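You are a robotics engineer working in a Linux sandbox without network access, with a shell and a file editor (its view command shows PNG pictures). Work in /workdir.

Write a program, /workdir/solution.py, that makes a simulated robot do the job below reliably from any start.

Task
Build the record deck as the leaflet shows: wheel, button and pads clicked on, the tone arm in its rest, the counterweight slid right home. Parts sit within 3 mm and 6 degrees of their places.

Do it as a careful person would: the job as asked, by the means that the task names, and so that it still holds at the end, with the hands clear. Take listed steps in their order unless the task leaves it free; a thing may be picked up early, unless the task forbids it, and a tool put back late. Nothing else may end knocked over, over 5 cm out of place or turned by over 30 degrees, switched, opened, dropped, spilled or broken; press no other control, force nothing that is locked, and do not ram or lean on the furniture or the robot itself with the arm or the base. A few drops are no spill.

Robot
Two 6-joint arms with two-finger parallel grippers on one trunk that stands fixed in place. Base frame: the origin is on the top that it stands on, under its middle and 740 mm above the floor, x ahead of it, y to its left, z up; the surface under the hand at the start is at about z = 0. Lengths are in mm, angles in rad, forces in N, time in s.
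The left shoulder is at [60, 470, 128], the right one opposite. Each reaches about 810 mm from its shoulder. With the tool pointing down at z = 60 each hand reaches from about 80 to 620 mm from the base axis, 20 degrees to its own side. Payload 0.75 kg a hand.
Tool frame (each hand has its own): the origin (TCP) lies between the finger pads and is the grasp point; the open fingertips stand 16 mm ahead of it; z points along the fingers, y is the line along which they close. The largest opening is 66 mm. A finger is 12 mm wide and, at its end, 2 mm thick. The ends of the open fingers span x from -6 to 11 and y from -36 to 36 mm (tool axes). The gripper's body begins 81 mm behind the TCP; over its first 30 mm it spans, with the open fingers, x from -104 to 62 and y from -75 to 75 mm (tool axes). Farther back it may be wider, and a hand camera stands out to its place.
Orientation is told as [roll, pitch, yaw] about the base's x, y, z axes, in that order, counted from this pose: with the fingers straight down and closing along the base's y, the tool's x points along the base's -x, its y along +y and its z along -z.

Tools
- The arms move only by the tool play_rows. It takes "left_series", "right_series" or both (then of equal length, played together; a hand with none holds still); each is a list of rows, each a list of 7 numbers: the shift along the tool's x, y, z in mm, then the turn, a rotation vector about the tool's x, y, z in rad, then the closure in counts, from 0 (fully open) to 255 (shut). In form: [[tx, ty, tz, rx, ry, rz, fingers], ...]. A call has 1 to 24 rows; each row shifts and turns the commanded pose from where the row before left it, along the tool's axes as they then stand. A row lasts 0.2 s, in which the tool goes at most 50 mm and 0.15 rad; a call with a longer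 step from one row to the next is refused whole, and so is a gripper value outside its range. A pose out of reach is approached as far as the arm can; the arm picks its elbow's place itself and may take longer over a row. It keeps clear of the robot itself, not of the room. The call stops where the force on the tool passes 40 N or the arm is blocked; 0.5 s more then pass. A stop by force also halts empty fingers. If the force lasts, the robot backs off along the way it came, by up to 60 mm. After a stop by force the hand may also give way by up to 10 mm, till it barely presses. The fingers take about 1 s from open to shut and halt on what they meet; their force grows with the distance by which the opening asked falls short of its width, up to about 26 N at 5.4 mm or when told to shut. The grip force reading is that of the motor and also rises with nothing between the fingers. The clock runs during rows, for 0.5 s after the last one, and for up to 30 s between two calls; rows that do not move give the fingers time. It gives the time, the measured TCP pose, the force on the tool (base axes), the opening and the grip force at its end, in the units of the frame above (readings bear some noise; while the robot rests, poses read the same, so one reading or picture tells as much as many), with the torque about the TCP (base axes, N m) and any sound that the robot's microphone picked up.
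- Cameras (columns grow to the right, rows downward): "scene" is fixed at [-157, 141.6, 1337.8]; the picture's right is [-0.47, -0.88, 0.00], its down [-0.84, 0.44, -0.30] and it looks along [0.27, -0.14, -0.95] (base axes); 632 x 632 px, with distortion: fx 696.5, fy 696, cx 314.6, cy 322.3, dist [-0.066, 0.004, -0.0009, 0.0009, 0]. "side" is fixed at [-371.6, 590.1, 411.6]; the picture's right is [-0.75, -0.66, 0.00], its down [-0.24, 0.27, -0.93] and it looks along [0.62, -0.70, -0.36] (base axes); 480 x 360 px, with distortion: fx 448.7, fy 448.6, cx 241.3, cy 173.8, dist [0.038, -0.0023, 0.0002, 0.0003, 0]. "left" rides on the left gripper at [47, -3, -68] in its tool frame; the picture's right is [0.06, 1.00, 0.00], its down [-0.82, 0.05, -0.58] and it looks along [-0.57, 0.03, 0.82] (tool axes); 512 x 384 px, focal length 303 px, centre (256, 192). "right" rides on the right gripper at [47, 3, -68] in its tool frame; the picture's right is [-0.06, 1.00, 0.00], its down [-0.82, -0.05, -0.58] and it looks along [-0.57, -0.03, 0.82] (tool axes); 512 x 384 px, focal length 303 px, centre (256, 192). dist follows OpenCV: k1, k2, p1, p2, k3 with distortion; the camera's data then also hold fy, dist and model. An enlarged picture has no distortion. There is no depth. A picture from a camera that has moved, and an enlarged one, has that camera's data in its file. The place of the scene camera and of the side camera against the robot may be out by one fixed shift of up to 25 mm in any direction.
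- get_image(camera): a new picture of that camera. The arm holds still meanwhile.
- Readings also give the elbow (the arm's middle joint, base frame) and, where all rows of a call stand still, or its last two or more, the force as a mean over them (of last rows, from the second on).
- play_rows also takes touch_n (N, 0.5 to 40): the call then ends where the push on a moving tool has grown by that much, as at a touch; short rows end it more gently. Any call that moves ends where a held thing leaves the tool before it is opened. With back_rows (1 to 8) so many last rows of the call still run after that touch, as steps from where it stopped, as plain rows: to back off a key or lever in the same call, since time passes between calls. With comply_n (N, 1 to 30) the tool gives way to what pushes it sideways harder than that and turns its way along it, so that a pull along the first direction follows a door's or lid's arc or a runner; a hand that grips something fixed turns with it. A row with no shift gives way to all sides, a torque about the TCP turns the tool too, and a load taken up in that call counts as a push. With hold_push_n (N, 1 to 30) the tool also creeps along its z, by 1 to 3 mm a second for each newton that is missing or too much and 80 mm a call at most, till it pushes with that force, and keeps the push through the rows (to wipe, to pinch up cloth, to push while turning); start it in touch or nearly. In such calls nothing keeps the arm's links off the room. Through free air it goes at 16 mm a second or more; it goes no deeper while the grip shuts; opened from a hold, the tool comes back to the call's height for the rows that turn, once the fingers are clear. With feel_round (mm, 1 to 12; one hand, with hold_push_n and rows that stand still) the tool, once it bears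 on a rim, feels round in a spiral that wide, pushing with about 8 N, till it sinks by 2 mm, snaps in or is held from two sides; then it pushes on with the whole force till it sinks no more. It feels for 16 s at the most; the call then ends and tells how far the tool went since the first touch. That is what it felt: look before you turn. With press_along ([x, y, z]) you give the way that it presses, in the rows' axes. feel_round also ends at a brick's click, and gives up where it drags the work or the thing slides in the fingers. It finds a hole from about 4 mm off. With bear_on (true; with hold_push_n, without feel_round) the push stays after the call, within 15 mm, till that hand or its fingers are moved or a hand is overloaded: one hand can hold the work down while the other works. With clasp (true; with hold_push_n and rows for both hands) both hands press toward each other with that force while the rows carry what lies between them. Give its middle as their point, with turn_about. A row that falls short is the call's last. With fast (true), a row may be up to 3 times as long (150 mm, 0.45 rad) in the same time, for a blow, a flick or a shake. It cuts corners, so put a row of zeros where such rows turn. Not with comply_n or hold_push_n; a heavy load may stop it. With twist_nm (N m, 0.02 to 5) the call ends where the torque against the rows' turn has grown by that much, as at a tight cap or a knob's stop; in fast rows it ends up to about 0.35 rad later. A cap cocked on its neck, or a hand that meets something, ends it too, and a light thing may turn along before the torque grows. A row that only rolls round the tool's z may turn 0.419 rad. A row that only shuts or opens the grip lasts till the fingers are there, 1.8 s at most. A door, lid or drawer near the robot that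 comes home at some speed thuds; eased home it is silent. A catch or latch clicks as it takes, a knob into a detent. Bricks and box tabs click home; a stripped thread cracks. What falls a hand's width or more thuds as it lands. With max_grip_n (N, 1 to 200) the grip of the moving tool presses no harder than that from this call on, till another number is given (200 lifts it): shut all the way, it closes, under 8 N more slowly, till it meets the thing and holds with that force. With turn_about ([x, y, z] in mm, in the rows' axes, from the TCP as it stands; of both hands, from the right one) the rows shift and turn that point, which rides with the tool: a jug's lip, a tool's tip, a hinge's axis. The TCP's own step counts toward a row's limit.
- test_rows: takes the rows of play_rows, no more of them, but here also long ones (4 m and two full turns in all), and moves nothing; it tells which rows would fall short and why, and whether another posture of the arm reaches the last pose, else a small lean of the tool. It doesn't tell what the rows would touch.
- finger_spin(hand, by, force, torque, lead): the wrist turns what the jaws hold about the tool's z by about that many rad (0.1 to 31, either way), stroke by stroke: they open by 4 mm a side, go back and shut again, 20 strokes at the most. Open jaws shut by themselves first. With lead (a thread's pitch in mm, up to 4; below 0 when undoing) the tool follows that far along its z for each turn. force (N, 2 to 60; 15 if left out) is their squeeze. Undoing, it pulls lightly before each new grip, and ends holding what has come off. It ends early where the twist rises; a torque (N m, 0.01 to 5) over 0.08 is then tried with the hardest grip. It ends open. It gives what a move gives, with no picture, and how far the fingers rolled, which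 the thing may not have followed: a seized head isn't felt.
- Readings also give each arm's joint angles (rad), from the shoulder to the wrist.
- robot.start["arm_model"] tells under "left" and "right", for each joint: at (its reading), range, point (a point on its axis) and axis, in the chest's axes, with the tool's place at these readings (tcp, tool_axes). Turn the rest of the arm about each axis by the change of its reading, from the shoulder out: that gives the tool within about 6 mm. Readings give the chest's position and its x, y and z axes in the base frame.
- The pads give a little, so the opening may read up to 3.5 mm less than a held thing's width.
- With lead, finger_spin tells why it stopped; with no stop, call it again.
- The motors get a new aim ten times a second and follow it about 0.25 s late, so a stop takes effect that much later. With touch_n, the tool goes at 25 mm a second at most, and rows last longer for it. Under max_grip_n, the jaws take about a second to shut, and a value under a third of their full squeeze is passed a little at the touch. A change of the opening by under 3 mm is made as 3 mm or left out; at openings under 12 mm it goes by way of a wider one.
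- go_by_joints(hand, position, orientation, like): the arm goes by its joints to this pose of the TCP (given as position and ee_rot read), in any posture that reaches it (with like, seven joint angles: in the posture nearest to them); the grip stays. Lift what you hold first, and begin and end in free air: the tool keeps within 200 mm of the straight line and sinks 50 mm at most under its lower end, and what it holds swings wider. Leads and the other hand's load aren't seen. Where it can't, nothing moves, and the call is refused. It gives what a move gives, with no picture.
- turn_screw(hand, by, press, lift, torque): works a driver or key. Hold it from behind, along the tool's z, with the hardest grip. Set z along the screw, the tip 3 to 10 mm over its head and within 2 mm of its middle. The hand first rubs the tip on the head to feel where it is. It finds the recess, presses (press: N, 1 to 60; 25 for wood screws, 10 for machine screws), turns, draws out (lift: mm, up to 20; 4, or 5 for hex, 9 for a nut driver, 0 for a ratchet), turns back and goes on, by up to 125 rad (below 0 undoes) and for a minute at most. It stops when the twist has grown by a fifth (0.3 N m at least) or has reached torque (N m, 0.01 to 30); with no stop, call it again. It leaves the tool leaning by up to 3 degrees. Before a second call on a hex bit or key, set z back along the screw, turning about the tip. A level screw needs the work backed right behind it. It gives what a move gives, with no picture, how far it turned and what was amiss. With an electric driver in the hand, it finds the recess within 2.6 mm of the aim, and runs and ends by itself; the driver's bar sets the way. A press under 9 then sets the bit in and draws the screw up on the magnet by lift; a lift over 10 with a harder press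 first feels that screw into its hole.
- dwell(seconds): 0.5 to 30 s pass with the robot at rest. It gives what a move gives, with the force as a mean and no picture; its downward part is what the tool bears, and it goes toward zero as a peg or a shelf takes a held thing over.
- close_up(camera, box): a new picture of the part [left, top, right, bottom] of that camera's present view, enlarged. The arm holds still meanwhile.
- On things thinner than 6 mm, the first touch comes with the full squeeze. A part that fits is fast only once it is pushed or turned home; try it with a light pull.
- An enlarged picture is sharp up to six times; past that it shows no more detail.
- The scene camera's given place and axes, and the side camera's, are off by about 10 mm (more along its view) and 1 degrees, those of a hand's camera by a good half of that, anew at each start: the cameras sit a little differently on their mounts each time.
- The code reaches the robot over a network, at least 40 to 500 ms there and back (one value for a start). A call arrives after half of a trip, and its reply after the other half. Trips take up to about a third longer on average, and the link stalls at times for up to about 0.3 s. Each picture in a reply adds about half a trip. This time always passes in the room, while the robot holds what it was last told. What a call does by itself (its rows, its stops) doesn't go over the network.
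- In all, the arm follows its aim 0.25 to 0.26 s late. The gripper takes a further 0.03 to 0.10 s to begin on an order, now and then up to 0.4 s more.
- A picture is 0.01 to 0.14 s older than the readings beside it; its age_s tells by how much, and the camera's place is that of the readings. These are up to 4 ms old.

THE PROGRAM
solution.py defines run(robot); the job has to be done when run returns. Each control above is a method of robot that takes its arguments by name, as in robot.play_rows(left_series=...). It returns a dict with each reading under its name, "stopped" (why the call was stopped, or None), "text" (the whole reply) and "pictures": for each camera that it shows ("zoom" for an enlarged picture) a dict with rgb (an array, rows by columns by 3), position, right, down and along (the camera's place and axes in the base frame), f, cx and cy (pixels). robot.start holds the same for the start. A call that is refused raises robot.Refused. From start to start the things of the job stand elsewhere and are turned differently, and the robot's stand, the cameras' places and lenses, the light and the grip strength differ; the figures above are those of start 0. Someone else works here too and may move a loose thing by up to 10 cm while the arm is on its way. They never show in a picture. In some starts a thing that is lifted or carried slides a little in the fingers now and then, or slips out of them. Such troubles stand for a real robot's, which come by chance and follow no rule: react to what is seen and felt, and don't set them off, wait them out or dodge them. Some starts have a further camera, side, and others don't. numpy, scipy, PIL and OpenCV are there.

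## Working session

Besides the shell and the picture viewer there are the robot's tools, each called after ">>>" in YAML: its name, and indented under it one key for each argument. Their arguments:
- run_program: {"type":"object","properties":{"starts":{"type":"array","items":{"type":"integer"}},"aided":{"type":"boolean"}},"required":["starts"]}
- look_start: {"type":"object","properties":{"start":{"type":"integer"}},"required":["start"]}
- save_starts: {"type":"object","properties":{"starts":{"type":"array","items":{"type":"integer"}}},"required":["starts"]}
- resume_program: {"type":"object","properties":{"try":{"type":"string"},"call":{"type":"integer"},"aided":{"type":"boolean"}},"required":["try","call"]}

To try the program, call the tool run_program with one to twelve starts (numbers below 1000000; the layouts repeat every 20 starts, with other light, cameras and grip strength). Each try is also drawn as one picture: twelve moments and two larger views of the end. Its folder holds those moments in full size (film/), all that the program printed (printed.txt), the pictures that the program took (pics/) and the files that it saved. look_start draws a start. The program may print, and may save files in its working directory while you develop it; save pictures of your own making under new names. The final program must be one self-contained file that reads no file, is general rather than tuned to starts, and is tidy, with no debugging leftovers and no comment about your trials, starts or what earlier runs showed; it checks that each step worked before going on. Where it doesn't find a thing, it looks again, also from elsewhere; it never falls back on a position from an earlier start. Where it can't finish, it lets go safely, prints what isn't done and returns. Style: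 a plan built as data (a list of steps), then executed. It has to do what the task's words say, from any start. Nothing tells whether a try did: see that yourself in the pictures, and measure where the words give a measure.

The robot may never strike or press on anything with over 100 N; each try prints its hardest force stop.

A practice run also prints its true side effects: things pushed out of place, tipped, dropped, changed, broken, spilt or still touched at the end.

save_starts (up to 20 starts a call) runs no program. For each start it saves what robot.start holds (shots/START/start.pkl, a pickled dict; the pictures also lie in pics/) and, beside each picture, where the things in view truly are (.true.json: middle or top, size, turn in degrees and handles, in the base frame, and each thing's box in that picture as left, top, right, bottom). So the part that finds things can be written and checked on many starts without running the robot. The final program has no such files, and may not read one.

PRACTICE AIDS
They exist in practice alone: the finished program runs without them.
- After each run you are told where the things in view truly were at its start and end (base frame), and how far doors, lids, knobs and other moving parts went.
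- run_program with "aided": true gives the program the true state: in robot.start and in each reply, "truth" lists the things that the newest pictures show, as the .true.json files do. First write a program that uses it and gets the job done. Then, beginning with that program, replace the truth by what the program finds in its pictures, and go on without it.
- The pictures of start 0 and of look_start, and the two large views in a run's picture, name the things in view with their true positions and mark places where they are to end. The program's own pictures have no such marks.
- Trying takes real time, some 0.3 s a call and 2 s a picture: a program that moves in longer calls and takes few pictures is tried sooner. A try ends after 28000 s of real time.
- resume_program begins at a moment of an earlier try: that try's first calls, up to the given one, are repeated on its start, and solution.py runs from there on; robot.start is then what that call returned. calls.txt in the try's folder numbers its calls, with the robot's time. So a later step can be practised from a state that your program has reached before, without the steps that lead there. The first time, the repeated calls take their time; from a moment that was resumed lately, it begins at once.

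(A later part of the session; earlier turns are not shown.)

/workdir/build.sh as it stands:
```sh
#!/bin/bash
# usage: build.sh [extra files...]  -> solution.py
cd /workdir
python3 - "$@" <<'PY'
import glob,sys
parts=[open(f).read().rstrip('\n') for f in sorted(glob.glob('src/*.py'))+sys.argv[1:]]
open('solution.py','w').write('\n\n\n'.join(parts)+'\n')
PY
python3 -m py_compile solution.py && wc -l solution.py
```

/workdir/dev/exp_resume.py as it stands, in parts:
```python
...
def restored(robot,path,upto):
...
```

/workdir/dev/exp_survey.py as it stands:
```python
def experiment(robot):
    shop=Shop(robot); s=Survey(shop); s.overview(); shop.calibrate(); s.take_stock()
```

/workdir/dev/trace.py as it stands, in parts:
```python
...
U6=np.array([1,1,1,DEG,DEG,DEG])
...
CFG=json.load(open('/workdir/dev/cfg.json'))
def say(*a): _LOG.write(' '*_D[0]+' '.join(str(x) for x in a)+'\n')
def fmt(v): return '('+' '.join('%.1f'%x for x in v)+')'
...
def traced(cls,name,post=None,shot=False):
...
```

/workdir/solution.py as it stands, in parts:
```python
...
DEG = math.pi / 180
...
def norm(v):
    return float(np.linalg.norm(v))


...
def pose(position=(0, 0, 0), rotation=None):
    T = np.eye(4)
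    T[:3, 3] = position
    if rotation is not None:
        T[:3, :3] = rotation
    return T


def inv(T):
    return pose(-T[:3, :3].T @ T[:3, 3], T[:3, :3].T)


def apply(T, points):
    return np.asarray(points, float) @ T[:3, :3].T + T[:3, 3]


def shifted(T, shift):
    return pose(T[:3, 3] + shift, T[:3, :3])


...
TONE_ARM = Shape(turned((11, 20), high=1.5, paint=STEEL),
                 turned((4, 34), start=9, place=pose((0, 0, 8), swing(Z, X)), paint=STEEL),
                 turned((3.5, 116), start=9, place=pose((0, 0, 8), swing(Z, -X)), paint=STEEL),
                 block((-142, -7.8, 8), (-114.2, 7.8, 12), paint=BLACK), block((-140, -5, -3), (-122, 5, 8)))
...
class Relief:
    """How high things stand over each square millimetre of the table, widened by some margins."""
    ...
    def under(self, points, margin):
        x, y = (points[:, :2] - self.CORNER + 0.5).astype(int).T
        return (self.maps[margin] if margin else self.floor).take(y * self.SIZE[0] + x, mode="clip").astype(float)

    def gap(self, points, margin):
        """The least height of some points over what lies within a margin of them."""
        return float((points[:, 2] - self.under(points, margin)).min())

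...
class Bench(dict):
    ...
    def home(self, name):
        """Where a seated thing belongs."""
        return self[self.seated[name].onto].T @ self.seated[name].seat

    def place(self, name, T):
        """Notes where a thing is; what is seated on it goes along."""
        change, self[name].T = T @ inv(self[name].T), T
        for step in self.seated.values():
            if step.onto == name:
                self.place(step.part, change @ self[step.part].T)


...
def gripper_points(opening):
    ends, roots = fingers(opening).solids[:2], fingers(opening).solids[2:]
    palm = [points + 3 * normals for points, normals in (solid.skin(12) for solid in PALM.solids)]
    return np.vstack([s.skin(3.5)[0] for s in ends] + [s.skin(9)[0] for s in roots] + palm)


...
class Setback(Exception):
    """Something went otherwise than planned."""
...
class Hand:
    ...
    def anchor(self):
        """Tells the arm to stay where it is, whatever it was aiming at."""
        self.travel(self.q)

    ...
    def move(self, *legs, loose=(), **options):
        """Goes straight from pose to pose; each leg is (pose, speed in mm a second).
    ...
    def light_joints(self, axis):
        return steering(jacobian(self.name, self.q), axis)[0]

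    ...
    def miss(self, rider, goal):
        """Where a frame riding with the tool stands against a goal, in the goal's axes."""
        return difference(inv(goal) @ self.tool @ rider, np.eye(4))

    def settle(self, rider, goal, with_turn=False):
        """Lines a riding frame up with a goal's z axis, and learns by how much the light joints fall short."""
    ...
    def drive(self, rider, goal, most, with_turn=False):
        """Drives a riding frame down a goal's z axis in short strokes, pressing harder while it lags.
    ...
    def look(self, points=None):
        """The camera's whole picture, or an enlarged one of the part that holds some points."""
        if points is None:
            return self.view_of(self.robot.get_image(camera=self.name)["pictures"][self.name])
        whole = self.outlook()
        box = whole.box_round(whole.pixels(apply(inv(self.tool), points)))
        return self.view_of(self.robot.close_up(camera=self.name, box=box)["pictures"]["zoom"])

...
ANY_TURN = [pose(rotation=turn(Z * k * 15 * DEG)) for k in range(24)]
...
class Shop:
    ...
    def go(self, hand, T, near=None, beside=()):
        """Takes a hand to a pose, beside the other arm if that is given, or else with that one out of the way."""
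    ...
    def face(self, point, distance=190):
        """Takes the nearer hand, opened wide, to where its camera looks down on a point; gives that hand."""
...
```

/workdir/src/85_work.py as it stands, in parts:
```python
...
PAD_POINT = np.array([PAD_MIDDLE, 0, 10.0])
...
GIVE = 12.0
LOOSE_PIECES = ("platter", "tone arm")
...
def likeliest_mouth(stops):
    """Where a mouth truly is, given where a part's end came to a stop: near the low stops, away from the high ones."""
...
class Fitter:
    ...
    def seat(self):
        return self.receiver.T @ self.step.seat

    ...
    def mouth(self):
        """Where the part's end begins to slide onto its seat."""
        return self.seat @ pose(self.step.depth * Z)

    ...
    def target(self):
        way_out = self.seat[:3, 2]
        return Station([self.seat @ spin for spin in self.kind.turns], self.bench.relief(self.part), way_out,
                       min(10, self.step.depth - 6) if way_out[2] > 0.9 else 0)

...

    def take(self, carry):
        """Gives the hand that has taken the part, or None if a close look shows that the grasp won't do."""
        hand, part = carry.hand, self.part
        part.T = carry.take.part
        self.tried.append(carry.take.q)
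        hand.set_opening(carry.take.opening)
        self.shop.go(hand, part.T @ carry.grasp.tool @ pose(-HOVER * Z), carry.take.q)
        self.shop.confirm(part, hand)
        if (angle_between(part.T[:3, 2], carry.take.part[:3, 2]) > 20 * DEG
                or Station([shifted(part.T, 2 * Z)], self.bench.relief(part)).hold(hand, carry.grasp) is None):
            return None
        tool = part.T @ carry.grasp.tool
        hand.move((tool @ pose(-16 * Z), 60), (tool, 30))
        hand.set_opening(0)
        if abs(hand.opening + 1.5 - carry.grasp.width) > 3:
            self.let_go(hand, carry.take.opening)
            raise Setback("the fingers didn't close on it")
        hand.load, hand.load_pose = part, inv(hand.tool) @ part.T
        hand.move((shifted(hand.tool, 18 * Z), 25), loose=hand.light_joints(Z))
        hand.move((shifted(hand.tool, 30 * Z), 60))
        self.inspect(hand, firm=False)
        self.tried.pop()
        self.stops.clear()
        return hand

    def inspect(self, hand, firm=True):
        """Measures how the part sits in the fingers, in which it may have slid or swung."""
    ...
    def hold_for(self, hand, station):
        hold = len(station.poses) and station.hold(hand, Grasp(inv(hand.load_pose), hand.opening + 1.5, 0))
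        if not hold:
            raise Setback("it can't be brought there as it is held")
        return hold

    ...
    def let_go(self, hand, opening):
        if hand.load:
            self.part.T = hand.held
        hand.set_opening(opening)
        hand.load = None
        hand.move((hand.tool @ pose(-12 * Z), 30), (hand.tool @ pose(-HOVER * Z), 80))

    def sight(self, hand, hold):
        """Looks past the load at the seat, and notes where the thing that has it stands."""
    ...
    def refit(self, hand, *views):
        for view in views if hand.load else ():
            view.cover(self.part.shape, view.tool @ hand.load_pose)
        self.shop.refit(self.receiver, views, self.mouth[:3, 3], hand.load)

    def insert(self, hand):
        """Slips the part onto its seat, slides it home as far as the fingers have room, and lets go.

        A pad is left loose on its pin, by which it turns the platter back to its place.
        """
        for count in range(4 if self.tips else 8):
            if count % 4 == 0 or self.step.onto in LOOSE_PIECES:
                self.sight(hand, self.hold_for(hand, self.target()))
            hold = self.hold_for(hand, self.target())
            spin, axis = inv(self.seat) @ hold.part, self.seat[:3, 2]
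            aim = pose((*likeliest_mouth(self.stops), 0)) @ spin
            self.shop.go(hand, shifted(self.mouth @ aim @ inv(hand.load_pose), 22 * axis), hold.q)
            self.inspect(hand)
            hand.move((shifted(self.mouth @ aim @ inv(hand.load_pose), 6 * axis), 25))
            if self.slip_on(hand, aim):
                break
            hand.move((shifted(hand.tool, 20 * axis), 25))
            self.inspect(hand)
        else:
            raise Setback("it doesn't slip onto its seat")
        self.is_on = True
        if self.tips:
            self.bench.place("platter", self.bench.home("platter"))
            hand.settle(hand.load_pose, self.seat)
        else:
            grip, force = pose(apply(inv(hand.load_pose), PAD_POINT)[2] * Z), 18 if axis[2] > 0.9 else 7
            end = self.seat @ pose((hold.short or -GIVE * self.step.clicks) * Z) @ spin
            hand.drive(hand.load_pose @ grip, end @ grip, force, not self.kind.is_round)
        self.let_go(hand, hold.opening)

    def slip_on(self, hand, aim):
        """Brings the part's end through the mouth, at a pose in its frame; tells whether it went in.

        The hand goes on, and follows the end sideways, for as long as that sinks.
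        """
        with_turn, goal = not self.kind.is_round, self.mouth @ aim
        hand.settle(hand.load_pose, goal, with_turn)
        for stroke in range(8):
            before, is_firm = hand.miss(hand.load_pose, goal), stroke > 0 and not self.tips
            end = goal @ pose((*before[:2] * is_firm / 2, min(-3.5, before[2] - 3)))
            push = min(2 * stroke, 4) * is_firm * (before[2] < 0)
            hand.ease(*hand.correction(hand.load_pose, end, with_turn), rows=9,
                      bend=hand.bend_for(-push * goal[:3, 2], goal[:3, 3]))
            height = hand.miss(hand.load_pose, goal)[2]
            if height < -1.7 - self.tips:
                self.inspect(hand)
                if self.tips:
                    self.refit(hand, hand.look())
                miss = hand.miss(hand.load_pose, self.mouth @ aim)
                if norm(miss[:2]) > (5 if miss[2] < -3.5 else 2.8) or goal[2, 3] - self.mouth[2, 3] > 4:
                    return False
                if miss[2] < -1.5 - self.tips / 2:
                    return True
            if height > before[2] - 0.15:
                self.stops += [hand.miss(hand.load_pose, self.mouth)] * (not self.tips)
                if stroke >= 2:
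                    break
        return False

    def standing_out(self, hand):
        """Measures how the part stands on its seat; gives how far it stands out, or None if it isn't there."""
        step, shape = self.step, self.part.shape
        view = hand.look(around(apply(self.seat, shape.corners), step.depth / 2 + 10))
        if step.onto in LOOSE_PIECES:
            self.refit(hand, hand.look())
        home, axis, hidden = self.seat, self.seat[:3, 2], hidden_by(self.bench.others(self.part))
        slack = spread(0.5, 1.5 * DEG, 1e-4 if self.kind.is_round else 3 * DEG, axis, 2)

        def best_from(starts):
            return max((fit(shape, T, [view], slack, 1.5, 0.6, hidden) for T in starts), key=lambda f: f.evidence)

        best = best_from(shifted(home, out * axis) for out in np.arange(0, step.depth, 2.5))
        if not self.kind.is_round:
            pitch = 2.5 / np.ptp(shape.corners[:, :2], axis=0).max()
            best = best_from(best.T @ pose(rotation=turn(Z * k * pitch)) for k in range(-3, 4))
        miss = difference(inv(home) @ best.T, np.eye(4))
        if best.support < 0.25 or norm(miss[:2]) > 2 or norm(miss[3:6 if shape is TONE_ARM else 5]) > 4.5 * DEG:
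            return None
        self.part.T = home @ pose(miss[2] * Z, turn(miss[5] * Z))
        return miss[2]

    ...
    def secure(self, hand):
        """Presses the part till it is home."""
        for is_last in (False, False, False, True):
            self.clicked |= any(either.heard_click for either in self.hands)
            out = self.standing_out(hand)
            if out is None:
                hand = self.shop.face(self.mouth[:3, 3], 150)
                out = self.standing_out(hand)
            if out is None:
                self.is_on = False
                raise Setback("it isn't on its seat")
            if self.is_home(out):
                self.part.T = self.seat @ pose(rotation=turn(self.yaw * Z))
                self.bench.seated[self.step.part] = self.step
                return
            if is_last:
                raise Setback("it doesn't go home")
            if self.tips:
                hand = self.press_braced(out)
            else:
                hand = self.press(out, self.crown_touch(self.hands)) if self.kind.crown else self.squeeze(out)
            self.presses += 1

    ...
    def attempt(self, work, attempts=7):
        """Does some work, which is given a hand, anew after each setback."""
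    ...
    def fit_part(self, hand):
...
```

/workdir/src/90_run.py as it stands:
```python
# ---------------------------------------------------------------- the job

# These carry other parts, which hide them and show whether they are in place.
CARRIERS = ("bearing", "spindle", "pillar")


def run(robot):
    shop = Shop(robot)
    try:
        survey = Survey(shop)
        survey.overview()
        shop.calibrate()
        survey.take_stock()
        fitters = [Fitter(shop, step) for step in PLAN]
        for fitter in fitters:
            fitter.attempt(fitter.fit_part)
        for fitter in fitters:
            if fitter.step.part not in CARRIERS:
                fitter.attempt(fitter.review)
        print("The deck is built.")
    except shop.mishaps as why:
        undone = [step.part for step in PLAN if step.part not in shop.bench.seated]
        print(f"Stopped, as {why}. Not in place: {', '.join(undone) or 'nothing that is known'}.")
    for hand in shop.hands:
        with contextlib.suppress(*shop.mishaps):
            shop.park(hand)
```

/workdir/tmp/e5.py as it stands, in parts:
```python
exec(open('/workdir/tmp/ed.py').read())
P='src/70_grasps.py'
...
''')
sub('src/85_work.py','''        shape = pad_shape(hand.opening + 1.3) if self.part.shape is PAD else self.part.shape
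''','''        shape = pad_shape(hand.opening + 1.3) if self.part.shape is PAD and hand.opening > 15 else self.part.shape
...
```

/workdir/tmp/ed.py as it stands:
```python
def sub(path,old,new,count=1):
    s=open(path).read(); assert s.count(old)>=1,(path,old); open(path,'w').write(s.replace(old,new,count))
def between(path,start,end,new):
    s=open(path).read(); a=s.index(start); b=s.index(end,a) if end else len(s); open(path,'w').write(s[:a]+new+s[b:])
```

```bash
cd /workdir; python3 - <<'E'
exec(open('/workdir/tmp/ed.py').read())
p='src/85_work.py'
between(p,'    def insert(self, hand):','    def slip_on(self, hand, aim):','''    def insert(self, hand):
        """Slips the part onto its seat, slides it home and lets go."""
        for count in range(4 if self.tips else 8):
            if count % 4 == 0 or self.step.onto in LOOSE_PIECES:
                self.sight(hand, self.hold_for(hand, self.target()))
            hold = self.hold_for(hand, self.target())
            spin, axis = inv(self.seat) @ hold.part, self.seat[:3, 2]
            aim = pose((*likeliest_mouth(self.stops), 0)) @ spin
            self.shop.go(hand, shifted(self.mouth @ aim @ inv(hand.load_pose), 22 * axis), hold.q)
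            self.inspect(hand)
            near = shifted(self.mouth @ aim @ inv(hand.load_pose), 6 * axis)
            hand.move((near, 25))
            if self.slip_on(hand, aim) and self.slide_home(hand, hold):
                return self.let_go(hand, hold.opening)
            hand.move((shifted(hand.tool, (14 + (near - hand.tool)[:3, 3] @ axis) * axis), 25))
            self.inspect(hand)
        raise Setback("it doesn't slip onto its seat")

    def slide_home(self, hand, hold):
        """Slides the part on as far as the fingers have room; tells whether it will stay there when they open.

        A pad is left loose on its pin, by which it turns the platter back to its place.
        """
        self.is_on, is_upright = True, self.seat[2, 2] > 0.9
        if self.tips:
            self.bench.place("platter", self.bench.home("platter"))
            hand.settle(hand.load_pose, self.seat)
            return True
        grip = pose(apply(inv(hand.load_pose), PAD_POINT)[2] * Z)
        end = hold.part @ pose((hold.short or -GIVE * self.step.clicks) * Z)
        left = hand.drive(hand.load_pose @ grip, end @ grip, 18 if is_upright else 7, not self.kind.is_round)
        if left > 4 and not is_upright:
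            self.is_on = False
            self.inspect(hand, firm=False)
            self.is_on = hand.miss(hand.load_pose, self.seat)[2] < self.step.depth / 2
        return self.is_on

''')
sub(p,'''        tool = part.T @ carry.grasp.tool
        hand.move((tool @ pose(-16 * Z), 60), (tool, 30))
''','''        tool = part.T @ carry.grasp.tool
        aside = self.way_into_the_open(apply(tool, gripper_points(round(carry.grasp.width))))
        if aside is None:
            return None
        hand.move((tool @ pose(-16 * Z), 60), (tool, 30))
''')
sub(p,'''        hand.move((shifted(hand.tool, 18 * Z), 25), loose=hand.light_joints(Z))
''','''        if aside.any():
            hand.move((shifted(hand.tool, 3 * Z), 20), (shifted(hand.tool, 3 * Z + aside), 20))
        hand.move((shifted(hand.tool, 18 * Z), 25), loose=hand.light_joints(Z))
''')
sub(p,'''    def take(self, carry):''','''    def way_into_the_open(self, gripper):
        """The shortest level shift of the part and the gripper's points after which nothing overhangs it, or None."""
        corners, relief = self.part.corners, self.bench.relief(self.part)
        roofs = [self.bench[name] for name in LOOSE_PIECES
                 if name in self.bench.seated and self.bench[name].corners[:, 2].min() > corners[:, 2].mean()]
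        roof, ground = Relief(roofs), self.bench.relief(self.part, *roofs)
        if not roof.under(corners, 2).any():
            return np.zeros(3)
        for length, spin in itertools.product((10, 20, 30, 45), ANY_TURN):
            ways = np.outer(np.arange(5, length + 1, 5), spin[:3, 0]) + 3 * Z
            if not roof.under(corners + ways[-1], 7).any() and all(
                    min(ground.gap(corners + way, 2), relief.gap(gripper + way, 2)) > 0 for way in ways):
                return length * spin[:3, 0]
        return None

    def take(self, carry):''')
sub(p,'''        if best.support < 0.25 or norm(miss[:2]) > 2 or norm(miss[3:6 if shape is TONE_ARM else 5]) > 4.5 * DEG:
            return None
''','''        aside, askew = norm(miss[:2]), norm(miss[3:6 if shape is TONE_ARM else 5])
        if best.support < 0.25 or aside > (2 if miss[2] > step.depth / 2 else 4) or askew > 4.5 * DEG:
            return None
''')
sub(p,'''                hand = self.shop.face(self.mouth[:3, 3], 150)
''','''                hand = self.shop.face(self.mouth[:3, 3], 150)
                self.shop.refit(self.bench["plinth"], [hand.look()], self.mouth[:3, 3])
''')
sub('src/90_run.py','("bearing", "spindle", "pillar")','("bearing", "spindle", "platter", "pillar")')
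p='dev/exp_resume.py'
between(p,"def experiment(robot):",None,'''def experiment(robot):
    shop,fitters,f=restored(robot,CFG['state'],CFG['upto'])
    h=shop.hands[1]; h.closure=255; h.load=f.part
    T=f.mouth@pose(-6*Z); h.load_pose=inv(h.tool)@T
    for x in shop.hands: x.anchor()
    f.inspect(h,firm=False); say('miss',fmt(h.miss(h.load_pose,f.seat)/U6))
    if CFG['mode']=='retry':
        h.move((shifted(h.tool,26*f.seat[:3,2]),25)); f.inspect(h)
        f.attempt(lambda hand:f.fit_part(hand or h),2)
    else:
        f.is_on=True; f.let_go(h,32); f.attempt(lambda hand:f.fit_part(hand or h),2)
    for name in ('button','pad 1','rest','tone arm','weight'): fitters[name].attempt(fitters[name].review,1)
''')
E
echo '{"pkl":0,"attempts":6}' > dev/cfg.json; ./build.sh; awk 'length>120' solution.py; ./build.sh dev/trace.py dev/exp_survey.py; P=runs/057_start212/pics; python3 tmp/mont.py tmp/m212b.png 4 0.75 $P/203_zoom.png $P/208_zoom.png $P/232_zoom.png $P/255_zoom.png; sed -n 190,245p runs/057_start212/calls.txt | tr '\n' ';'
```

```text
2512 solution.py
2634 solution.py
190 342.7 s close_up;191 343.0 s close_up;192 343.3 s close_up;193 343.6 s close_up;194 346.3 s go_by_joints;195 346.6 s close_up;196 346.9 s close_up;197 347.2 s close_up;198 347.5 s close_up;199 355.1 s play_rows;200 356.6 s go_by_joints;201 358.2 s play_rows;202 358.4 s close_up;203 361.3 s play_rows;204 362.6 s play_rows;205 363.5 s go_by_joints;206 364.5 s go_by_joints;207 365.5 s play_rows;208 367.9 s play_rows;209 369.1 s play_rows;210 370.6 s play_rows;211 372.8 s go_by_joints;212 373.1 s close_up;213 373.4 s close_up;214 373.7 s close_up;215 374.0 s close_up;216 376.7 s go_by_joints;217 376.9 s close_up;218 377.2 s close_up;219 377.6 s close_up;220 377.9 s close_up;221 386.5 s play_rows;222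 388.8 s go_by_joints;223 390.3 s play_rows;224 390.5 s close_up;225 393.4 s play_rows;226 394.8 s play_rows;227 396.8 s play_rows;228 398.5 s play_rows;229 398.7 s close_up;230 401.2 s play_rows;231 403.3 s go_by_joints;232 404.6 s play_rows;233 404.8 s get_image;234 405.1 s close_up;235 406.8 s play_rows;236 407.8 s go_by_joints;237 409.3 s play_rows;238 409.5 s close_up;239 412.1 s play_rows;240 414.3 s play_rows;241 416.4 s play_rows;242 418.5 s play_rows;243 420.6 s play_rows;244 422.8 s play_rows;245 425.5 s play_rows;
```

>>> run_program:
  starts: [212]

```text
start 212: the program ran to its end; ended at 118 s after 75 calls; force stops 0; side effects: none; picture: runs/059_start212/film.png
truly, at the start (base frame, mm): brass bearing middle [193.0, -188.0, 14.0], turned 173.0 degrees; platter spindle middle [334.0, -315.0, 45.0], turned 116.0 degrees; spoked platter middle [332.0, 256.0, 31.0], turned -84.0 degrees; arm pillar middle [304.0, -224.0, 44.0], turned -9.0 degrees; arm rest middle [399.0, -229.0, 44.0], turned -89.0 degrees; silver tone arm middle [313.0, -371.0, 30.0], turned -89.0 degrees; counterweight middle [405.0, -266.0, 19.0], turned -21.0 degrees; drive wheel middle [180.0, -356.0, 19.0], turned -9.0 degrees; cream start button middle [278.0, -273.0, 17.0], turned -171.0 degrees; red record pad middle [152.0, 333.0, 14.0], turned 146.0 degrees; red record pad middle [209.0, 265.0, 14.0], turned -67.0 degrees; red record pad middle [193.0, 146.0, 14.0], turned -106.0 degrees; record deck plinth middle [270.0, -30.0, 26.0], turned -90.0 degrees; leaflet middle [560.0, -30.0, 133.0], turned -90.0 degrees; parts board middle [305.0, -306.0, 17.0], turned -89.0 degrees; parts board middle [292.0, 252.0, 14.0], turned -84.0 degrees
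truly, at the end (base frame, mm): brass bearing middle [193.0, -188.0, 14.0], turned 173.0 degrees; platter spindle middle [334.0, -315.0, 45.0], turned 116.0 degrees; spoked platter middle [332.0, 256.0, 31.0], turned -84.0 degrees; arm pillar middle [304.0, -224.0, 44.0], turned -9.0 degrees; arm rest middle [399.0, -229.0, 44.0], turned -89.0 degrees; silver tone arm middle [313.0, -371.0, 30.0], turned -89.0 degrees; counterweight middle [405.0, -266.0, 19.0], turned -21.0 degrees; drive wheel middle [180.0, -356.0, 19.0], turned -9.0 degrees; cream start button middle [278.0, -273.0, 17.0], turned -171.0 degrees; red record pad middle [152.0, 333.0, 14.0], turned 146.0 degrees; red record pad middle [209.0, 265.0, 14.0], turned -67.0 degrees; red record pad middle [193.0, 146.0, 14.0], turned -106.0 degrees; parts board middle [292.0, 252.0, 14.0], turned -84.0 degrees; record deck plinth middle [270.0, -30.0, 26.0], turned -90.0 degrees; parts board middle [305.0, -306.0, 17.0], turned -89.0 degrees
```

View /workdir/tmp/m212b.png

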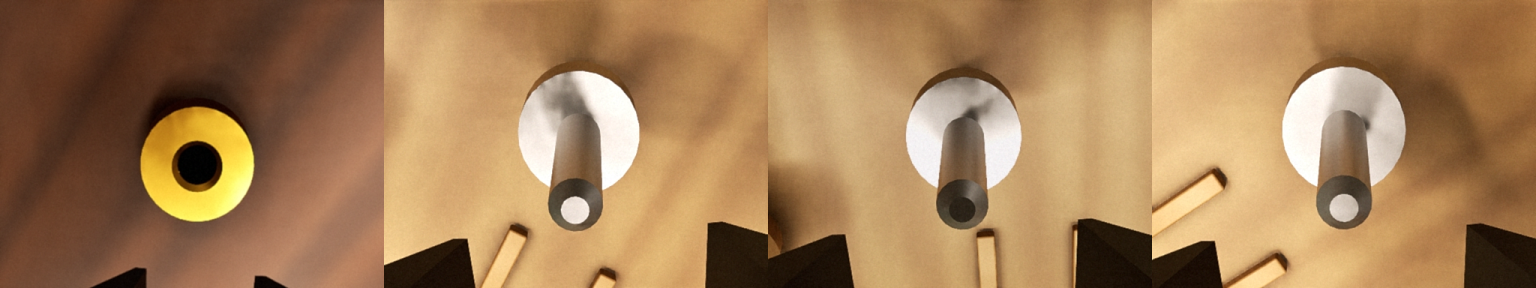

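```bash
cd /workdir; echo '{"pkl":0,"attempts":3,"state":"/workdir/runs/059_start212/survey.pkl","upto":"weight","mode":"retry"}' > dev/cfg.json; ./build.sh dev/trace.py dev/exp_resume.py
```

```text
2656 solution.py
```

>>> resume_program:
  try: "057_start212"
  call: 688

```text
start 212: the program ran to its end; ended at 1252 s after 2 calls; force stops 0; side effects: deck weight is still touched; picture: runs/060_start212/film.png
truly, at the start (base frame, mm): brass bearing middle [193.0, -188.0, 14.0], turned 173.0 degrees; platter spindle middle [334.0, -315.0, 45.0], turned 116.0 degrees; spoked platter middle [332.0, 256.0, 31.0], turned -84.0 degrees; arm pillar middle [304.0, -224.0, 44.0], turned -9.0 degrees; arm rest middle [399.0, -229.0, 44.0], turned -89.0 degrees; silver tone arm middle [313.0, -371.0, 30.0], turned -89.0 degrees; counterweight middle [405.0, -266.0, 19.0], turned -21.0 degrees; drive wheel middle [180.0, -356.0, 19.0], turned -9.0 degrees; cream start button middle [278.0, -273.0, 17.0], turned -171.0 degrees; red record pad middle [152.0, 333.0, 14.0], turned 146.0 degrees; red record pad middle [209.0, 265.0, 14.0], turned -67.0 degrees; red record pad middle [193.0, 146.0, 14.0], turned -106.0 degrees; record deck plinth middle [270.0, -30.0, 26.0], turned -90.0 degrees; leaflet middle [560.0, -30.0, 133.0], turned -90.0 degrees; parts board middle [305.0, -306.0, 17.0], turned -89.0 degrees; parts board middle [292.0, 252.0, 14.0], turned -84.0 degrees
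truly, at the end (base frame, mm): brass bearing middle [270.0, 5.0, 32.0], turned -4.0 degrees; platter spindle middle [270.0, 5.0, 52.0], turned 102.0 degrees; spoked platter middle [270.0, 6.0, 66.0], turned -90.0 degrees; arm pillar middle [313.0, -125.0, 53.0], turned 10.0 degrees; arm rest middle [235.0, -125.0, 52.0], turned -90.0 degrees; silver tone arm middle [257.0, -126.0, 85.0], turned -89.0 degrees; counterweight middle [349.0, -124.0, 85.0], turned 93.0 degrees; drive wheel middle [341.0, 76.0, 56.0], turned -176.0 degrees; cream start button middle [191.0, -86.0, 50.0], turned -155.0 degrees; red record pad middle [243.0, 54.0, 75.0], turned 135.0 degrees; red record pad middle [242.0, -43.0, 75.0], turned 72.0 degrees; red record pad middle [327.0, 6.0, 75.0], turned 10.0 degrees; record deck plinth middle [270.0, -30.0, 26.0], turned -90.0 degrees; parts board middle [305.0, -306.0, 17.0], turned -89.0 degrees; leaflet middle [560.0, -30.0, 133.0], turned -90.0 degrees; parts board middle [292.0, 253.0, 14.0], turned -84.0 degrees
FAILED       ~~~~~~~~^^^^^^^^^^^^^^^^^^^^^^^^^^^^^^^^
  File "solution.py", line 2642, in restored
    f=fitters[step.part]=Fitter(shop,step,[fitters[n] for n in step.upsets])
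                                                               ^^^^^^^^^^^
AttributeError: 'Step' object has no attribute 'upsets'
```

```bash
cd /workdir; cp tmp/final_v2.py solution.py; cut -c1-220 runs/060_start212/log.txt
```

```text
Traceback (most recent call last):
  File "solution.py", line 2620, in run
    try: experiment(robot)
         ~~~~~~~~~~^^^^^^^
  File "solution.py", line 2646, in experiment
    shop,fitters,f=restored(robot,CFG['state'],CFG['upto'])
                   ~~~~~~~~^^^^^^^^^^^^^^^^^^^^^^^^^^^^^^^^
  File "solution.py", line 2642, in restored
    f=fitters[step.part]=Fitter(shop,step,[fitters[n] for n in step.upsets])
                                                               ^^^^^^^^^^^
AttributeError: 'Step' object has no attribute 'upsets'

PRINT FAILED       ~~~~~~~~^^^^^^^^^^^^^^^^^^^^^^^^^^^^^^^^
  File "solution.py", line 2642, in restored
    f=fitters[step.part]=Fitter(shop,step,[fitters[n] for n in step.upsets])
                                                               ^^^^^^^^^^^
AttributeError: 'Step' object has no attribute 'upsets'

calls 2 real 2.1297414302825928 cpu 0.365066032 MB 90
```

```bash
cd /workdir; sed -i 's/Fitter(shop,step,\[fitters\[n\] for n in step.upsets\])/Fitter(shop,step)/' dev/exp_resume.py; ./build.sh dev/trace.py dev/exp_resume.py
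```

```text
2656 solution.py
```

>>> resume_program:
  try: "057_start212"
  call: 688

```text
start 212: the program ran to its end; ended at 1362 s after 74 calls; force stops 0; side effects: none; picture: runs/061_start212/film.png
truly, at the start (base frame, mm): brass bearing middle [193.0, -188.0, 14.0], turned 173.0 degrees; platter spindle middle [334.0, -315.0, 45.0], turned 116.0 degrees; spoked platter middle [332.0, 256.0, 31.0], turned -84.0 degrees; arm pillar middle [304.0, -224.0, 44.0], turned -9.0 degrees; arm rest middle [399.0, -229.0, 44.0], turned -89.0 degrees; silver tone arm middle [313.0, -371.0, 30.0], turned -89.0 degrees; counterweight middle [405.0, -266.0, 19.0], turned -21.0 degrees; drive wheel middle [180.0, -356.0, 19.0], turned -9.0 degrees; cream start button middle [278.0, -273.0, 17.0], turned -171.0 degrees; red record pad middle [152.0, 333.0, 14.0], turned 146.0 degrees; red record pad middle [209.0, 265.0, 14.0], turned -67.0 degrees; red record pad middle [193.0, 146.0, 14.0], turned -106.0 degrees; record deck plinth middle [270.0, -30.0, 26.0], turned -90.0 degrees; leaflet middle [560.0, -30.0, 133.0], turned -90.0 degrees; parts board middle [305.0, -306.0, 17.0], turned -89.0 degrees; parts board middle [292.0, 252.0, 14.0], turned -84.0 degrees
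truly, at the end (base frame, mm): brass bearing middle [270.0, 5.0, 32.0], turned -4.0 degrees; platter spindle middle [270.0, 5.0, 52.0], turned 102.0 degrees; spoked platter middle [270.0, 6.0, 66.0], turned -90.0 degrees; arm pillar middle [315.0, -125.0, 52.0], turned 11.0 degrees; arm rest middle [235.0, -125.0, 52.0], turned -89.0 degrees; silver tone arm middle [261.0, -125.0, 84.0], turned -90.0 degrees; counterweight middle [332.0, -124.0, 84.0], turned 91.0 degrees; drive wheel middle [341.0, 76.0, 56.0], turned -176.0 degrees; cream start button middle [191.0, -86.0, 50.0], turned -155.0 degrees; red record pad middle [243.0, 54.0, 75.0], turned 135.0 degrees; red record pad middle [242.0, -43.0, 75.0], turned 72.0 degrees; red record pad middle [327.0, 6.0, 75.0], turned 10.0 degrees; record deck plinth middle [270.0, -30.0, 26.0], turned -90.0 degrees; parts board middle [305.0, -306.0, 17.0], turned -89.0 degrees; leaflet middle [560.0, -30.0, 133.0], turned -90.0 degrees; parts board middle [292.0, 253.0, 14.0], turned -84.0 degrees
```

```bash
cd /workdir; cp tmp/final_v2.py solution.py; cut -c1-220 runs/061_start212/log.txt
```

```text
inspect #5 s0.66 h8 d(0.9 -0.6 0.2 -0.0 -0.3 3.5) v1 open 21.5 
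miss (-1.6 1.1 15.5 -3.8 -0.0 -0.1)
inspect #7 s0.62 h9 d(-0.0 -0.0 -0.0 -0.0 0.0 0.1) v2 open 21.5 
== weight <lambda> clock 1257.2 cpu 1
refit #11 s0.64 d(-1.2 0.7 -0.2 0.0 -0.0 0.9) v3 rot(0.0 0.0 0.4) 
inspect #13 s0.58 h9 d(0.0 0.0 0.0 -0.0 0.1 0.0) v4 open 21.5 
 settle #15  (0.1 -0.0 4.9) 
 inspect #17 s0.64 h9 d(0.0 -0.0 -0.0 0.0 -0.0 -0.0) v5 open 21.5 
slip_on #17  True (-0.6 0.8 -3.3) F(-0.2 -0.4 -1.6) 
drive #23  (-0.5 0.2 16.5) (-0.4 0.2 11.4) (-0.4 0.4 5.5) (-0.5 0.1 1.5) (-0.7 0.1 1.1)2 (-1.2 1.7 -1.6)6 F(9.6 4.6 3.4) 
let go at (-1.3 0.7 -1.6) rot(-7.3 0.6 -5.1) F(9.6 4.6 3.4)
 refit #27 s0.69 d(-0.6 0.5 -0.3 -0.0 -0.0 0.6) v6 rot(-0.0 -0.0 1.0) 
standing_out #27 s0.64 d(1.7 0.1 0.4 0.0 -0.2 0.1) v7 1.7 
  approach #30  right cost 0.0 q(52.4 17.4 90.0 3.3 72.0 -38.8) 
  settle #36  (0.9 -0.1 5.6) (0.6 -0.2 5.6) (-0.7 0.4 4.7) (-1.8 -0.5 4.8) (-1.5 0.5 5.1) (0.8 -0.5 5.4) 
 pinch #38   
squeeze #41   
 refit #43 s0.63 d(1.2 -1.0 -0.3 -0.0 0.0 -0.3) v8 rot(-0.0 -0.0 0.7) 
standing_out #43 s0.77 d(0.1 -0.2 0.1 0.0 -0.4 0.3) v9 0.1 
== button review clock 1316.0 cpu 4
face #45   
standing_out #46 s0.70 d(0.4 -0.6 1.0 -0.3 0.1 -0.0) v10 1.0 
== pad 1 review clock 1320.1 cpu 5
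face #49   
 refit #51 s0.66 d(1.0 0.8 0.3 -0.3 0.2 29.8) v11 rot(-0.3 0.1 -0.7) 
standing_out #51 s0.69 d(0.2 -0.3 -0.3 -0.1 -0.2 0.0) v12 -0.3 
square_platter #51   
== rest review clock 1326.9 cpu 6
face #54   
standing_out #55 s0.52 d(-0.1 -0.7 -3.7 -0.7 0.1 3.4) v13 -3.7 
  approach #58  right cost 0.1 q(61.6 10.3 103.5 3.3 65.6 62.1) 
  settle #59  (83.1 -0.6 13.8) (-0.1 -0.1 6.5) 
 pinch #61   
 face #66   
 standing_out #67 s0.53 d(-0.4 -0.9 -3.0 -0.6 0.1 0.9) v14 -3.0 
square_rest #67   
== tone arm review clock 1355.4 cpu 8
face #69   
standing_out #70 s0.64 d(-1.1 -0.9 -0.4 -0.1 -0.1 0.3) v15 -0.4 
== weight review clock 1358.7 cpu 9
face #72   
 refit #74 s0.53 d(-1.2 -1.0 -0.4 -0.0 -0.0 0.2) v16 rot(-0.0 0.0 -0.0) 
standing_out #74 s0.79 d(0.2 0.1 0.3 -0.0 -0.4 0.2) v17 0.2 
calls 74 real 169.68897891044617 cpu 9.640442993 MB 168
```

```bash
cd /workdir; echo '{"pkl":0,"attempts":3,"state":"/workdir/runs/059_start212/survey.pkl","upto":"weight","mode":"drop"}' > dev/cfg.json; cat >> dev/exp_resume.py <<'E'
traced(Fitter,'way_into_the_open',lambda s,r,g:str(r))
E
python3 - <<'E'
exec(open('/workdir/tmp/ed.py').read())
sub('dev/exp_resume.py',"    for name in ('button','pad 1','rest','tone arm','weight'): fitters[name].attempt(fitters[name].review,1)\n",'''    for name in ('wheel','pad 2','tone arm'):
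        hand=shop.face(fitters[name].mouth[:3,3],150); shop.refit(shop.bench["plinth"],[hand.look()],fitters[name].mouth[:3,3]); fitters[name].standing_out(hand)
''')
E
./build.sh dev/trace.py dev/exp_resume.py
```

```text
2658 solution.py
```

>>> resume_program:
  try: "057_start212"
  call: 688

```text
start 212: the program ran to its end; ended at 1296 s after 35 calls; force stops 0; side effects: none; picture: runs/062_start212/film.png
truly, at the start (base frame, mm): brass bearing middle [193.0, -188.0, 14.0], turned 173.0 degrees; platter spindle middle [334.0, -315.0, 45.0], turned 116.0 degrees; spoked platter middle [332.0, 256.0, 31.0], turned -84.0 degrees; arm pillar middle [304.0, -224.0, 44.0], turned -9.0 degrees; arm rest middle [399.0, -229.0, 44.0], turned -89.0 degrees; silver tone arm middle [313.0, -371.0, 30.0], turned -89.0 degrees; counterweight middle [405.0, -266.0, 19.0], turned -21.0 degrees; drive wheel middle [180.0, -356.0, 19.0], turned -9.0 degrees; cream start button middle [278.0, -273.0, 17.0], turned -171.0 degrees; red record pad middle [152.0, 333.0, 14.0], turned 146.0 degrees; red record pad middle [209.0, 265.0, 14.0], turned -67.0 degrees; red record pad middle [193.0, 146.0, 14.0], turned -106.0 degrees; record deck plinth middle [270.0, -30.0, 26.0], turned -90.0 degrees; leaflet middle [560.0, -30.0, 133.0], turned -90.0 degrees; parts board middle [305.0, -306.0, 17.0], turned -89.0 degrees; parts board middle [292.0, 252.0, 14.0], turned -84.0 degrees
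truly, at the end (base frame, mm): brass bearing middle [270.0, 5.0, 32.0], turned -4.0 degrees; platter spindle middle [270.0, 5.0, 52.0], turned 102.0 degrees; spoked platter middle [270.0, 6.0, 66.0], turned -90.0 degrees; arm pillar middle [315.0, -125.0, 52.0], turned 11.0 degrees; arm rest middle [235.0, -125.0, 52.0], turned -91.0 degrees; silver tone arm middle [261.0, -125.0, 84.0], turned -90.0 degrees; counterweight middle [333.0, -125.0, 84.0], turned 89.0 degrees; drive wheel middle [341.0, 76.0, 56.0], turned -176.0 degrees; cream start button middle [191.0, -86.0, 50.0], turned -155.0 degrees; red record pad middle [243.0, 54.0, 75.0], turned 135.0 degrees; red record pad middle [242.0, -43.0, 75.0], turned 72.0 degrees; red record pad middle [327.0, 6.0, 75.0], turned 10.0 degrees; record deck plinth middle [270.0, -30.0, 26.0], turned -90.0 degrees; parts board middle [305.0, -306.0, 17.0], turned -89.0 degrees; leaflet middle [560.0, -30.0, 133.0], turned -90.0 degrees; parts board middle [292.0, 253.0, 14.0], turned -84.0 degrees
```

```bash
cd /workdir; cp tmp/final_v2.py solution.py; cut -c1-220 runs/062_start212/log.txt
```

```text
inspect #5 s0.66 h8 d(0.9 -0.6 0.2 -0.0 -0.3 3.5) v1 open 21.5 
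miss (-1.6 0.9 15.6 -3.8 -0.0 -0.1)
let go at (-1.6 0.9 15.6) rot(-3.8 -0.0 -0.1) F(-1.9 -0.7 -0.6)
== weight <lambda> clock 1258.6 cpu 1
 refit #9 s0.73 d(-0.7 0.9 0.0 -0.0 -0.0 1.6) v2 rot(-0.0 0.0 1.0) 
standing_out #9 s0.65 d(16.6 0.1 0.3 0.0 -0.2 1.6) v3 16.6 
  approach #12  right cost 0.0 q(51.7 18.0 89.0 3.3 72.4 -39.4) 
  settle #13  (0.0 0.3 6.4) 
 pinch #15   
squeeze #18   
 refit #20 s0.58 d(0.5 -1.0 0.2 0.0 0.0 -1.8) v4 rot(0.0 0.0 -0.8) 
standing_out #20 s0.66 d(0.4 -0.0 -0.0 -0.0 -0.6 -0.7) v5 0.4 
face #23   
refit #24 s0.56 d(0.2 -0.4 0.1 0.0 -0.0 -0.1) v6 rot(0.0 0.0 -0.6) 
standing_out #25 s0.75 d(-0.3 -0.3 -0.7 0.5 0.3 -0.0) v7 -0.7 
face #28   
refit #29 s0.55 d(-0.6 0.9 -0.1 0.0 0.0 0.1) v8 rot(0.0 0.0 -0.5) 
 refit #31 s0.70 d(0.7 0.2 0.3 -0.0 0.1 29.8) v9 rot(-0.0 0.1 -0.7) 
standing_out #31 s0.70 d(0.2 0.1 -0.3 0.1 -0.0 -0.0) v10 -0.3 
face #33   
refit #34 s0.57 d(-0.8 -1.2 -0.5 -0.0 0.0 -0.1) v11 rot(-0.0 0.0 -0.6) 
standing_out #35 s0.65 d(0.4 0.1 -0.4 0.1 0.3 -0.4) v12 -0.5 
calls 35 real 64.19182443618774 cpu 5.406455772 MB 166
```

```bash
cd /workdir; python3 - <<'E'
exec(open('/workdir/tmp/ed.py').read())
sub('dev/exp_resume.py',"f.is_on=True; f.let_go(h,32);","h.move((shifted(h.tool,7*f.seat[:3,2]),25)); f.is_on=True; f.let_go(h,32);")
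sub('dev/exp_resume.py',"('wheel','pad 2','tone arm')","()")
E
./build.sh dev/trace.py dev/exp_resume.py
```

```text
2658 solution.py
```

>>> resume_program:
  try: "057_start212"
  call: 688

```text
start 212: the program ran to its end; ended at 1305 s after 56 calls; force stops 0; side effects: none; picture: runs/063_start212/film.png
truly, at the start (base frame, mm): brass bearing middle [193.0, -188.0, 14.0], turned 173.0 degrees; platter spindle middle [334.0, -315.0, 45.0], turned 116.0 degrees; spoked platter middle [332.0, 256.0, 31.0], turned -84.0 degrees; arm pillar middle [304.0, -224.0, 44.0], turned -9.0 degrees; arm rest middle [399.0, -229.0, 44.0], turned -89.0 degrees; silver tone arm middle [313.0, -371.0, 30.0], turned -89.0 degrees; counterweight middle [405.0, -266.0, 19.0], turned -21.0 degrees; drive wheel middle [180.0, -356.0, 19.0], turned -9.0 degrees; cream start button middle [278.0, -273.0, 17.0], turned -171.0 degrees; red record pad middle [152.0, 333.0, 14.0], turned 146.0 degrees; red record pad middle [209.0, 265.0, 14.0], turned -67.0 degrees; red record pad middle [193.0, 146.0, 14.0], turned -106.0 degrees; record deck plinth middle [270.0, -30.0, 26.0], turned -90.0 degrees; leaflet middle [560.0, -30.0, 133.0], turned -90.0 degrees; parts board middle [305.0, -306.0, 17.0], turned -89.0 degrees; parts board middle [292.0, 252.0, 14.0], turned -84.0 degrees
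truly, at the end (base frame, mm): brass bearing middle [270.0, 5.0, 32.0], turned -4.0 degrees; platter spindle middle [270.0, 5.0, 52.0], turned 102.0 degrees; spoked platter middle [270.0, 6.0, 66.0], turned -90.0 degrees; arm pillar middle [315.0, -125.0, 52.0], turned 11.0 degrees; arm rest middle [235.0, -125.0, 52.0], turned -90.0 degrees; silver tone arm middle [261.0, -126.0, 84.0], turned -88.0 degrees; counterweight middle [414.0, -93.0, 6.0], turned 149.0 degrees; drive wheel middle [341.0, 76.0, 56.0], turned -176.0 degrees; cream start button middle [191.0, -86.0, 50.0], turned -155.0 degrees; red record pad middle [243.0, 54.0, 75.0], turned 135.0 degrees; red record pad middle [242.0, -43.0, 75.0], turned 72.0 degrees; red record pad middle [327.0, 6.0, 75.0], turned 10.0 degrees; record deck plinth middle [270.0, -30.0, 26.0], turned -90.0 degrees; leaflet middle [560.0, -30.0, 133.0], turned -90.0 degrees; parts board middle [305.0, -306.0, 17.0], turned -89.0 degrees; parts board middle [292.0, 253.0, 14.0], turned -84.0 degrees
weight: it isn't on its seat
weight: it isn't seen in the fingers
weight: it isn't seen in the fingers
FAILED                                                                                         ~~~~^^^^^^^^^^^^^^^^^^^^^^^^^^^^^^^^^^^^^
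  File "solution.py", line 2466, in attempt
    raise Setback(f"the {self.step.part} can't be put in its place")
<run_path>.Setback: the weight can't be put in its place
```

```bash
cd /workdir; cp tmp/final_v2.py solution.py; cut -c1-220 runs/063_start212/log.txt
```

```text
inspect #5 s0.66 h8 d(0.9 -0.6 0.2 -0.0 -0.3 3.5) v1 open 21.5 
miss (-1.6 1.1 15.5 -3.8 -0.0 -0.1)
let go at (-1.1 1.7 22.4) rot(-4.0 0.2 -0.3) F(3.9 2.5 0.3)
== weight <lambda> clock 1259.3 cpu 1
 refit #10 s0.71 d(-1.2 1.0 0.1 -0.0 -0.0 1.6) v2 rot(0.0 0.0 1.1) 
standing_out #10 s0.19 d(12.1 0.6 0.2 -0.0 -0.0 -3.0) v3 None 
face #12   
refit #13 s0.65 d(0.4 -0.9 0.0 0.0 -0.0 0.0) v4 rot(0.0 0.0 -0.5) 
 refit #15 s0.53 d(-0.3 0.6 -0.7 -0.0 -0.0 0.4) v5 rot(0.0 0.0 1.5) 
standing_out #15 s0.09 d(-0.7 0.1 0.1 -0.0 0.5 0.8) v6 None 
PRINT weight: it isn't on its seat
back_off #17   
 place_parts 2 views; missing [] 1s weight(413.3 -97.2 5.5) leads
locate #29  (413.3 -97.2 5.5) 
refit #32 s0.68 d(-0.9 0.3 -0.3 -0.0 -0.0 -0.4) v7 rot(-0.0 -0.0 1.1) 
inspect #34 s0.24 d(3.8 -0.5 4.1 -0.7 11.1 -0.6) v8 open 66.0 !! it isn't seen in the fingers
PRINT weight: it isn't seen in the fingers
back_off #36   
 place_parts 2 views; missing [] 2s weight(412.7 -97.6 6.3) leads
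locate #49  (412.7 -97.6 6.3) 
refit #52 s0.66 d(-0.3 -0.3 -0.4 -0.0 -0.0 0.0) v9 rot(-0.0 -0.0 1.0) 
inspect #54 s0.24 d(3.6 -0.2 4.1 -0.6 11.3 -0.8) v10 open 66.0 !! it isn't seen in the fingers
PRINT weight: it isn't seen in the fingers
back_off #56   
Traceback (most recent call last):
  File "solution.py", line 2620, in run
    try: experiment(robot)
         ~~~~~~~~~~^^^^^^^
  File "solution.py", line 2655, in experiment
    h.move((shifted(h.tool,7*f.seat[:3,2]),25)); f.is_on=True; f.let_go(h,32); f.attempt(lambda hand:f.fit_part(hand or h),2)
                                                                               ~~~~~~~~~^^^^^^^^^^^^^^^^^^^^^^^^^^^^^^^^^^^^^
  File "solution.py", line 2615, in _att2
    def _att2(s,work,attempts=7): say('==',s.step.part,work.__name__,'clock',_R[0].clock,'cpu %.0f'%time.process_time()); return _att(s,work,CFG.get('attempts',attempts))
                                                                                                                                 ~~~~^^^^^^^^^^^^^^^^^^^^^^^^^^^^^^^^^^^^^
  File "solution.py", line 2466, in attempt
    raise Setback(f"the {self.step.part} can't be put in its place")
<run_path>.Setback: the weight can't be put in its place

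PRINT FAILED                                                                                         ~~~~^^^^^^^^^^^^^^^^^^^^^^^^^^^^^^^^^^^^^
  File "solution.py", line 2466, in attempt
    raise Setback(f"the {self.step.part} can't be put in its place")
<run_path>.Setback: the weight can't be put in its place

calls 56 real 81.33537578582764 cpu 10.149357599 MB 285
```

```bash
cd /workdir; python3 - <<'E'
exec(open('/workdir/tmp/ed.py').read())
sub('dev/exp_resume.py',"h.move((shifted(h.tool,7*f.seat[:3,2]),25)); f.is_on=True; f.let_go(h,32); f.attempt(lambda hand:f.fit_part(hand or h),2)",
"""h.move((shifted(h.tool,16*f.seat[:3,2]),25)); h.move((shifted(h.tool,-32.5*Z),25)); h.move((shifted(h.tool,-20*f.seat[:3,2]),25)); f.let_go(h,32); first=[1]
        def work(hand):
            if first: first.pop(); raise Setback('injected')
            f.fit_part(hand)
        f.attempt(work)""")
E
./build.sh dev/trace.py dev/exp_resume.py
```

```text
2662 solution.py
```

>>> resume_program:
  try: "057_start212"
  call: 688

```text
start 212: the program ran to its end; ended at 1383 s after 96 calls; force stops 0; side effects: none; picture: runs/064_start212/film.png
truly, at the start (base frame, mm): brass bearing middle [193.0, -188.0, 14.0], turned 173.0 degrees; platter spindle middle [334.0, -315.0, 45.0], turned 116.0 degrees; spoked platter middle [332.0, 256.0, 31.0], turned -84.0 degrees; arm pillar middle [304.0, -224.0, 44.0], turned -9.0 degrees; arm rest middle [399.0, -229.0, 44.0], turned -89.0 degrees; silver tone arm middle [313.0, -371.0, 30.0], turned -89.0 degrees; counterweight middle [405.0, -266.0, 19.0], turned -21.0 degrees; drive wheel middle [180.0, -356.0, 19.0], turned -9.0 degrees; cream start button middle [278.0, -273.0, 17.0], turned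 -171.0 degrees; red record pad middle [152.0, 333.0, 14.0], turned 146.0 degrees; red record pad middle [209.0, 265.0, 14.0], turned -67.0 degrees; red record pad middle [193.0, 146.0, 14.0], turned -106.0 degrees; record deck plinth middle [270.0, -30.0, 26.0], turned -90.0 degrees; leaflet middle [560.0, -30.0, 133.0], turned -90.0 degrees; parts board middle [305.0, -306.0, 17.0], turned -89.0 degrees; parts board middle [292.0, 252.0, 14.0], turned -84.0 degrees
truly, at the end (base frame, mm): brass bearing middle [270.0, 5.0, 32.0], turned -4.0 degrees; platter spindle middle [270.0, 5.0, 52.0], turned 102.0 degrees; spoked platter middle [270.0, 6.0, 66.0], turned -90.0 degrees; arm pillar middle [315.0, -125.0, 52.0], turned 12.0 degrees; arm rest middle [235.0, -125.0, 52.0], turned -87.0 degrees; silver tone arm middle [261.0, -125.0, 84.0], turned -89.0 degrees; counterweight middle [332.0, -124.0, 84.0], turned 91.0 degrees; drive wheel middle [341.0, 76.0, 56.0], turned -176.0 degrees; cream start button middle [191.0, -86.0, 50.0], turned -155.0 degrees; red record pad middle [243.0, 54.0, 75.0], turned 135.0 degrees; red record pad middle [242.0, -43.0, 75.0], turned 72.0 degrees; red record pad middle [327.0, 6.0, 75.0], turned 10.0 degrees; record deck plinth middle [270.0, -30.0, 26.0], turned -90.0 degrees; parts board middle [305.0, -306.0, 17.0], turned -89.0 degrees; leaflet middle [560.0, -30.0, 133.0], turned -90.0 degrees; parts board middle [292.0, 253.0, 14.0], turned -84.0 degrees
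weight: injected
```

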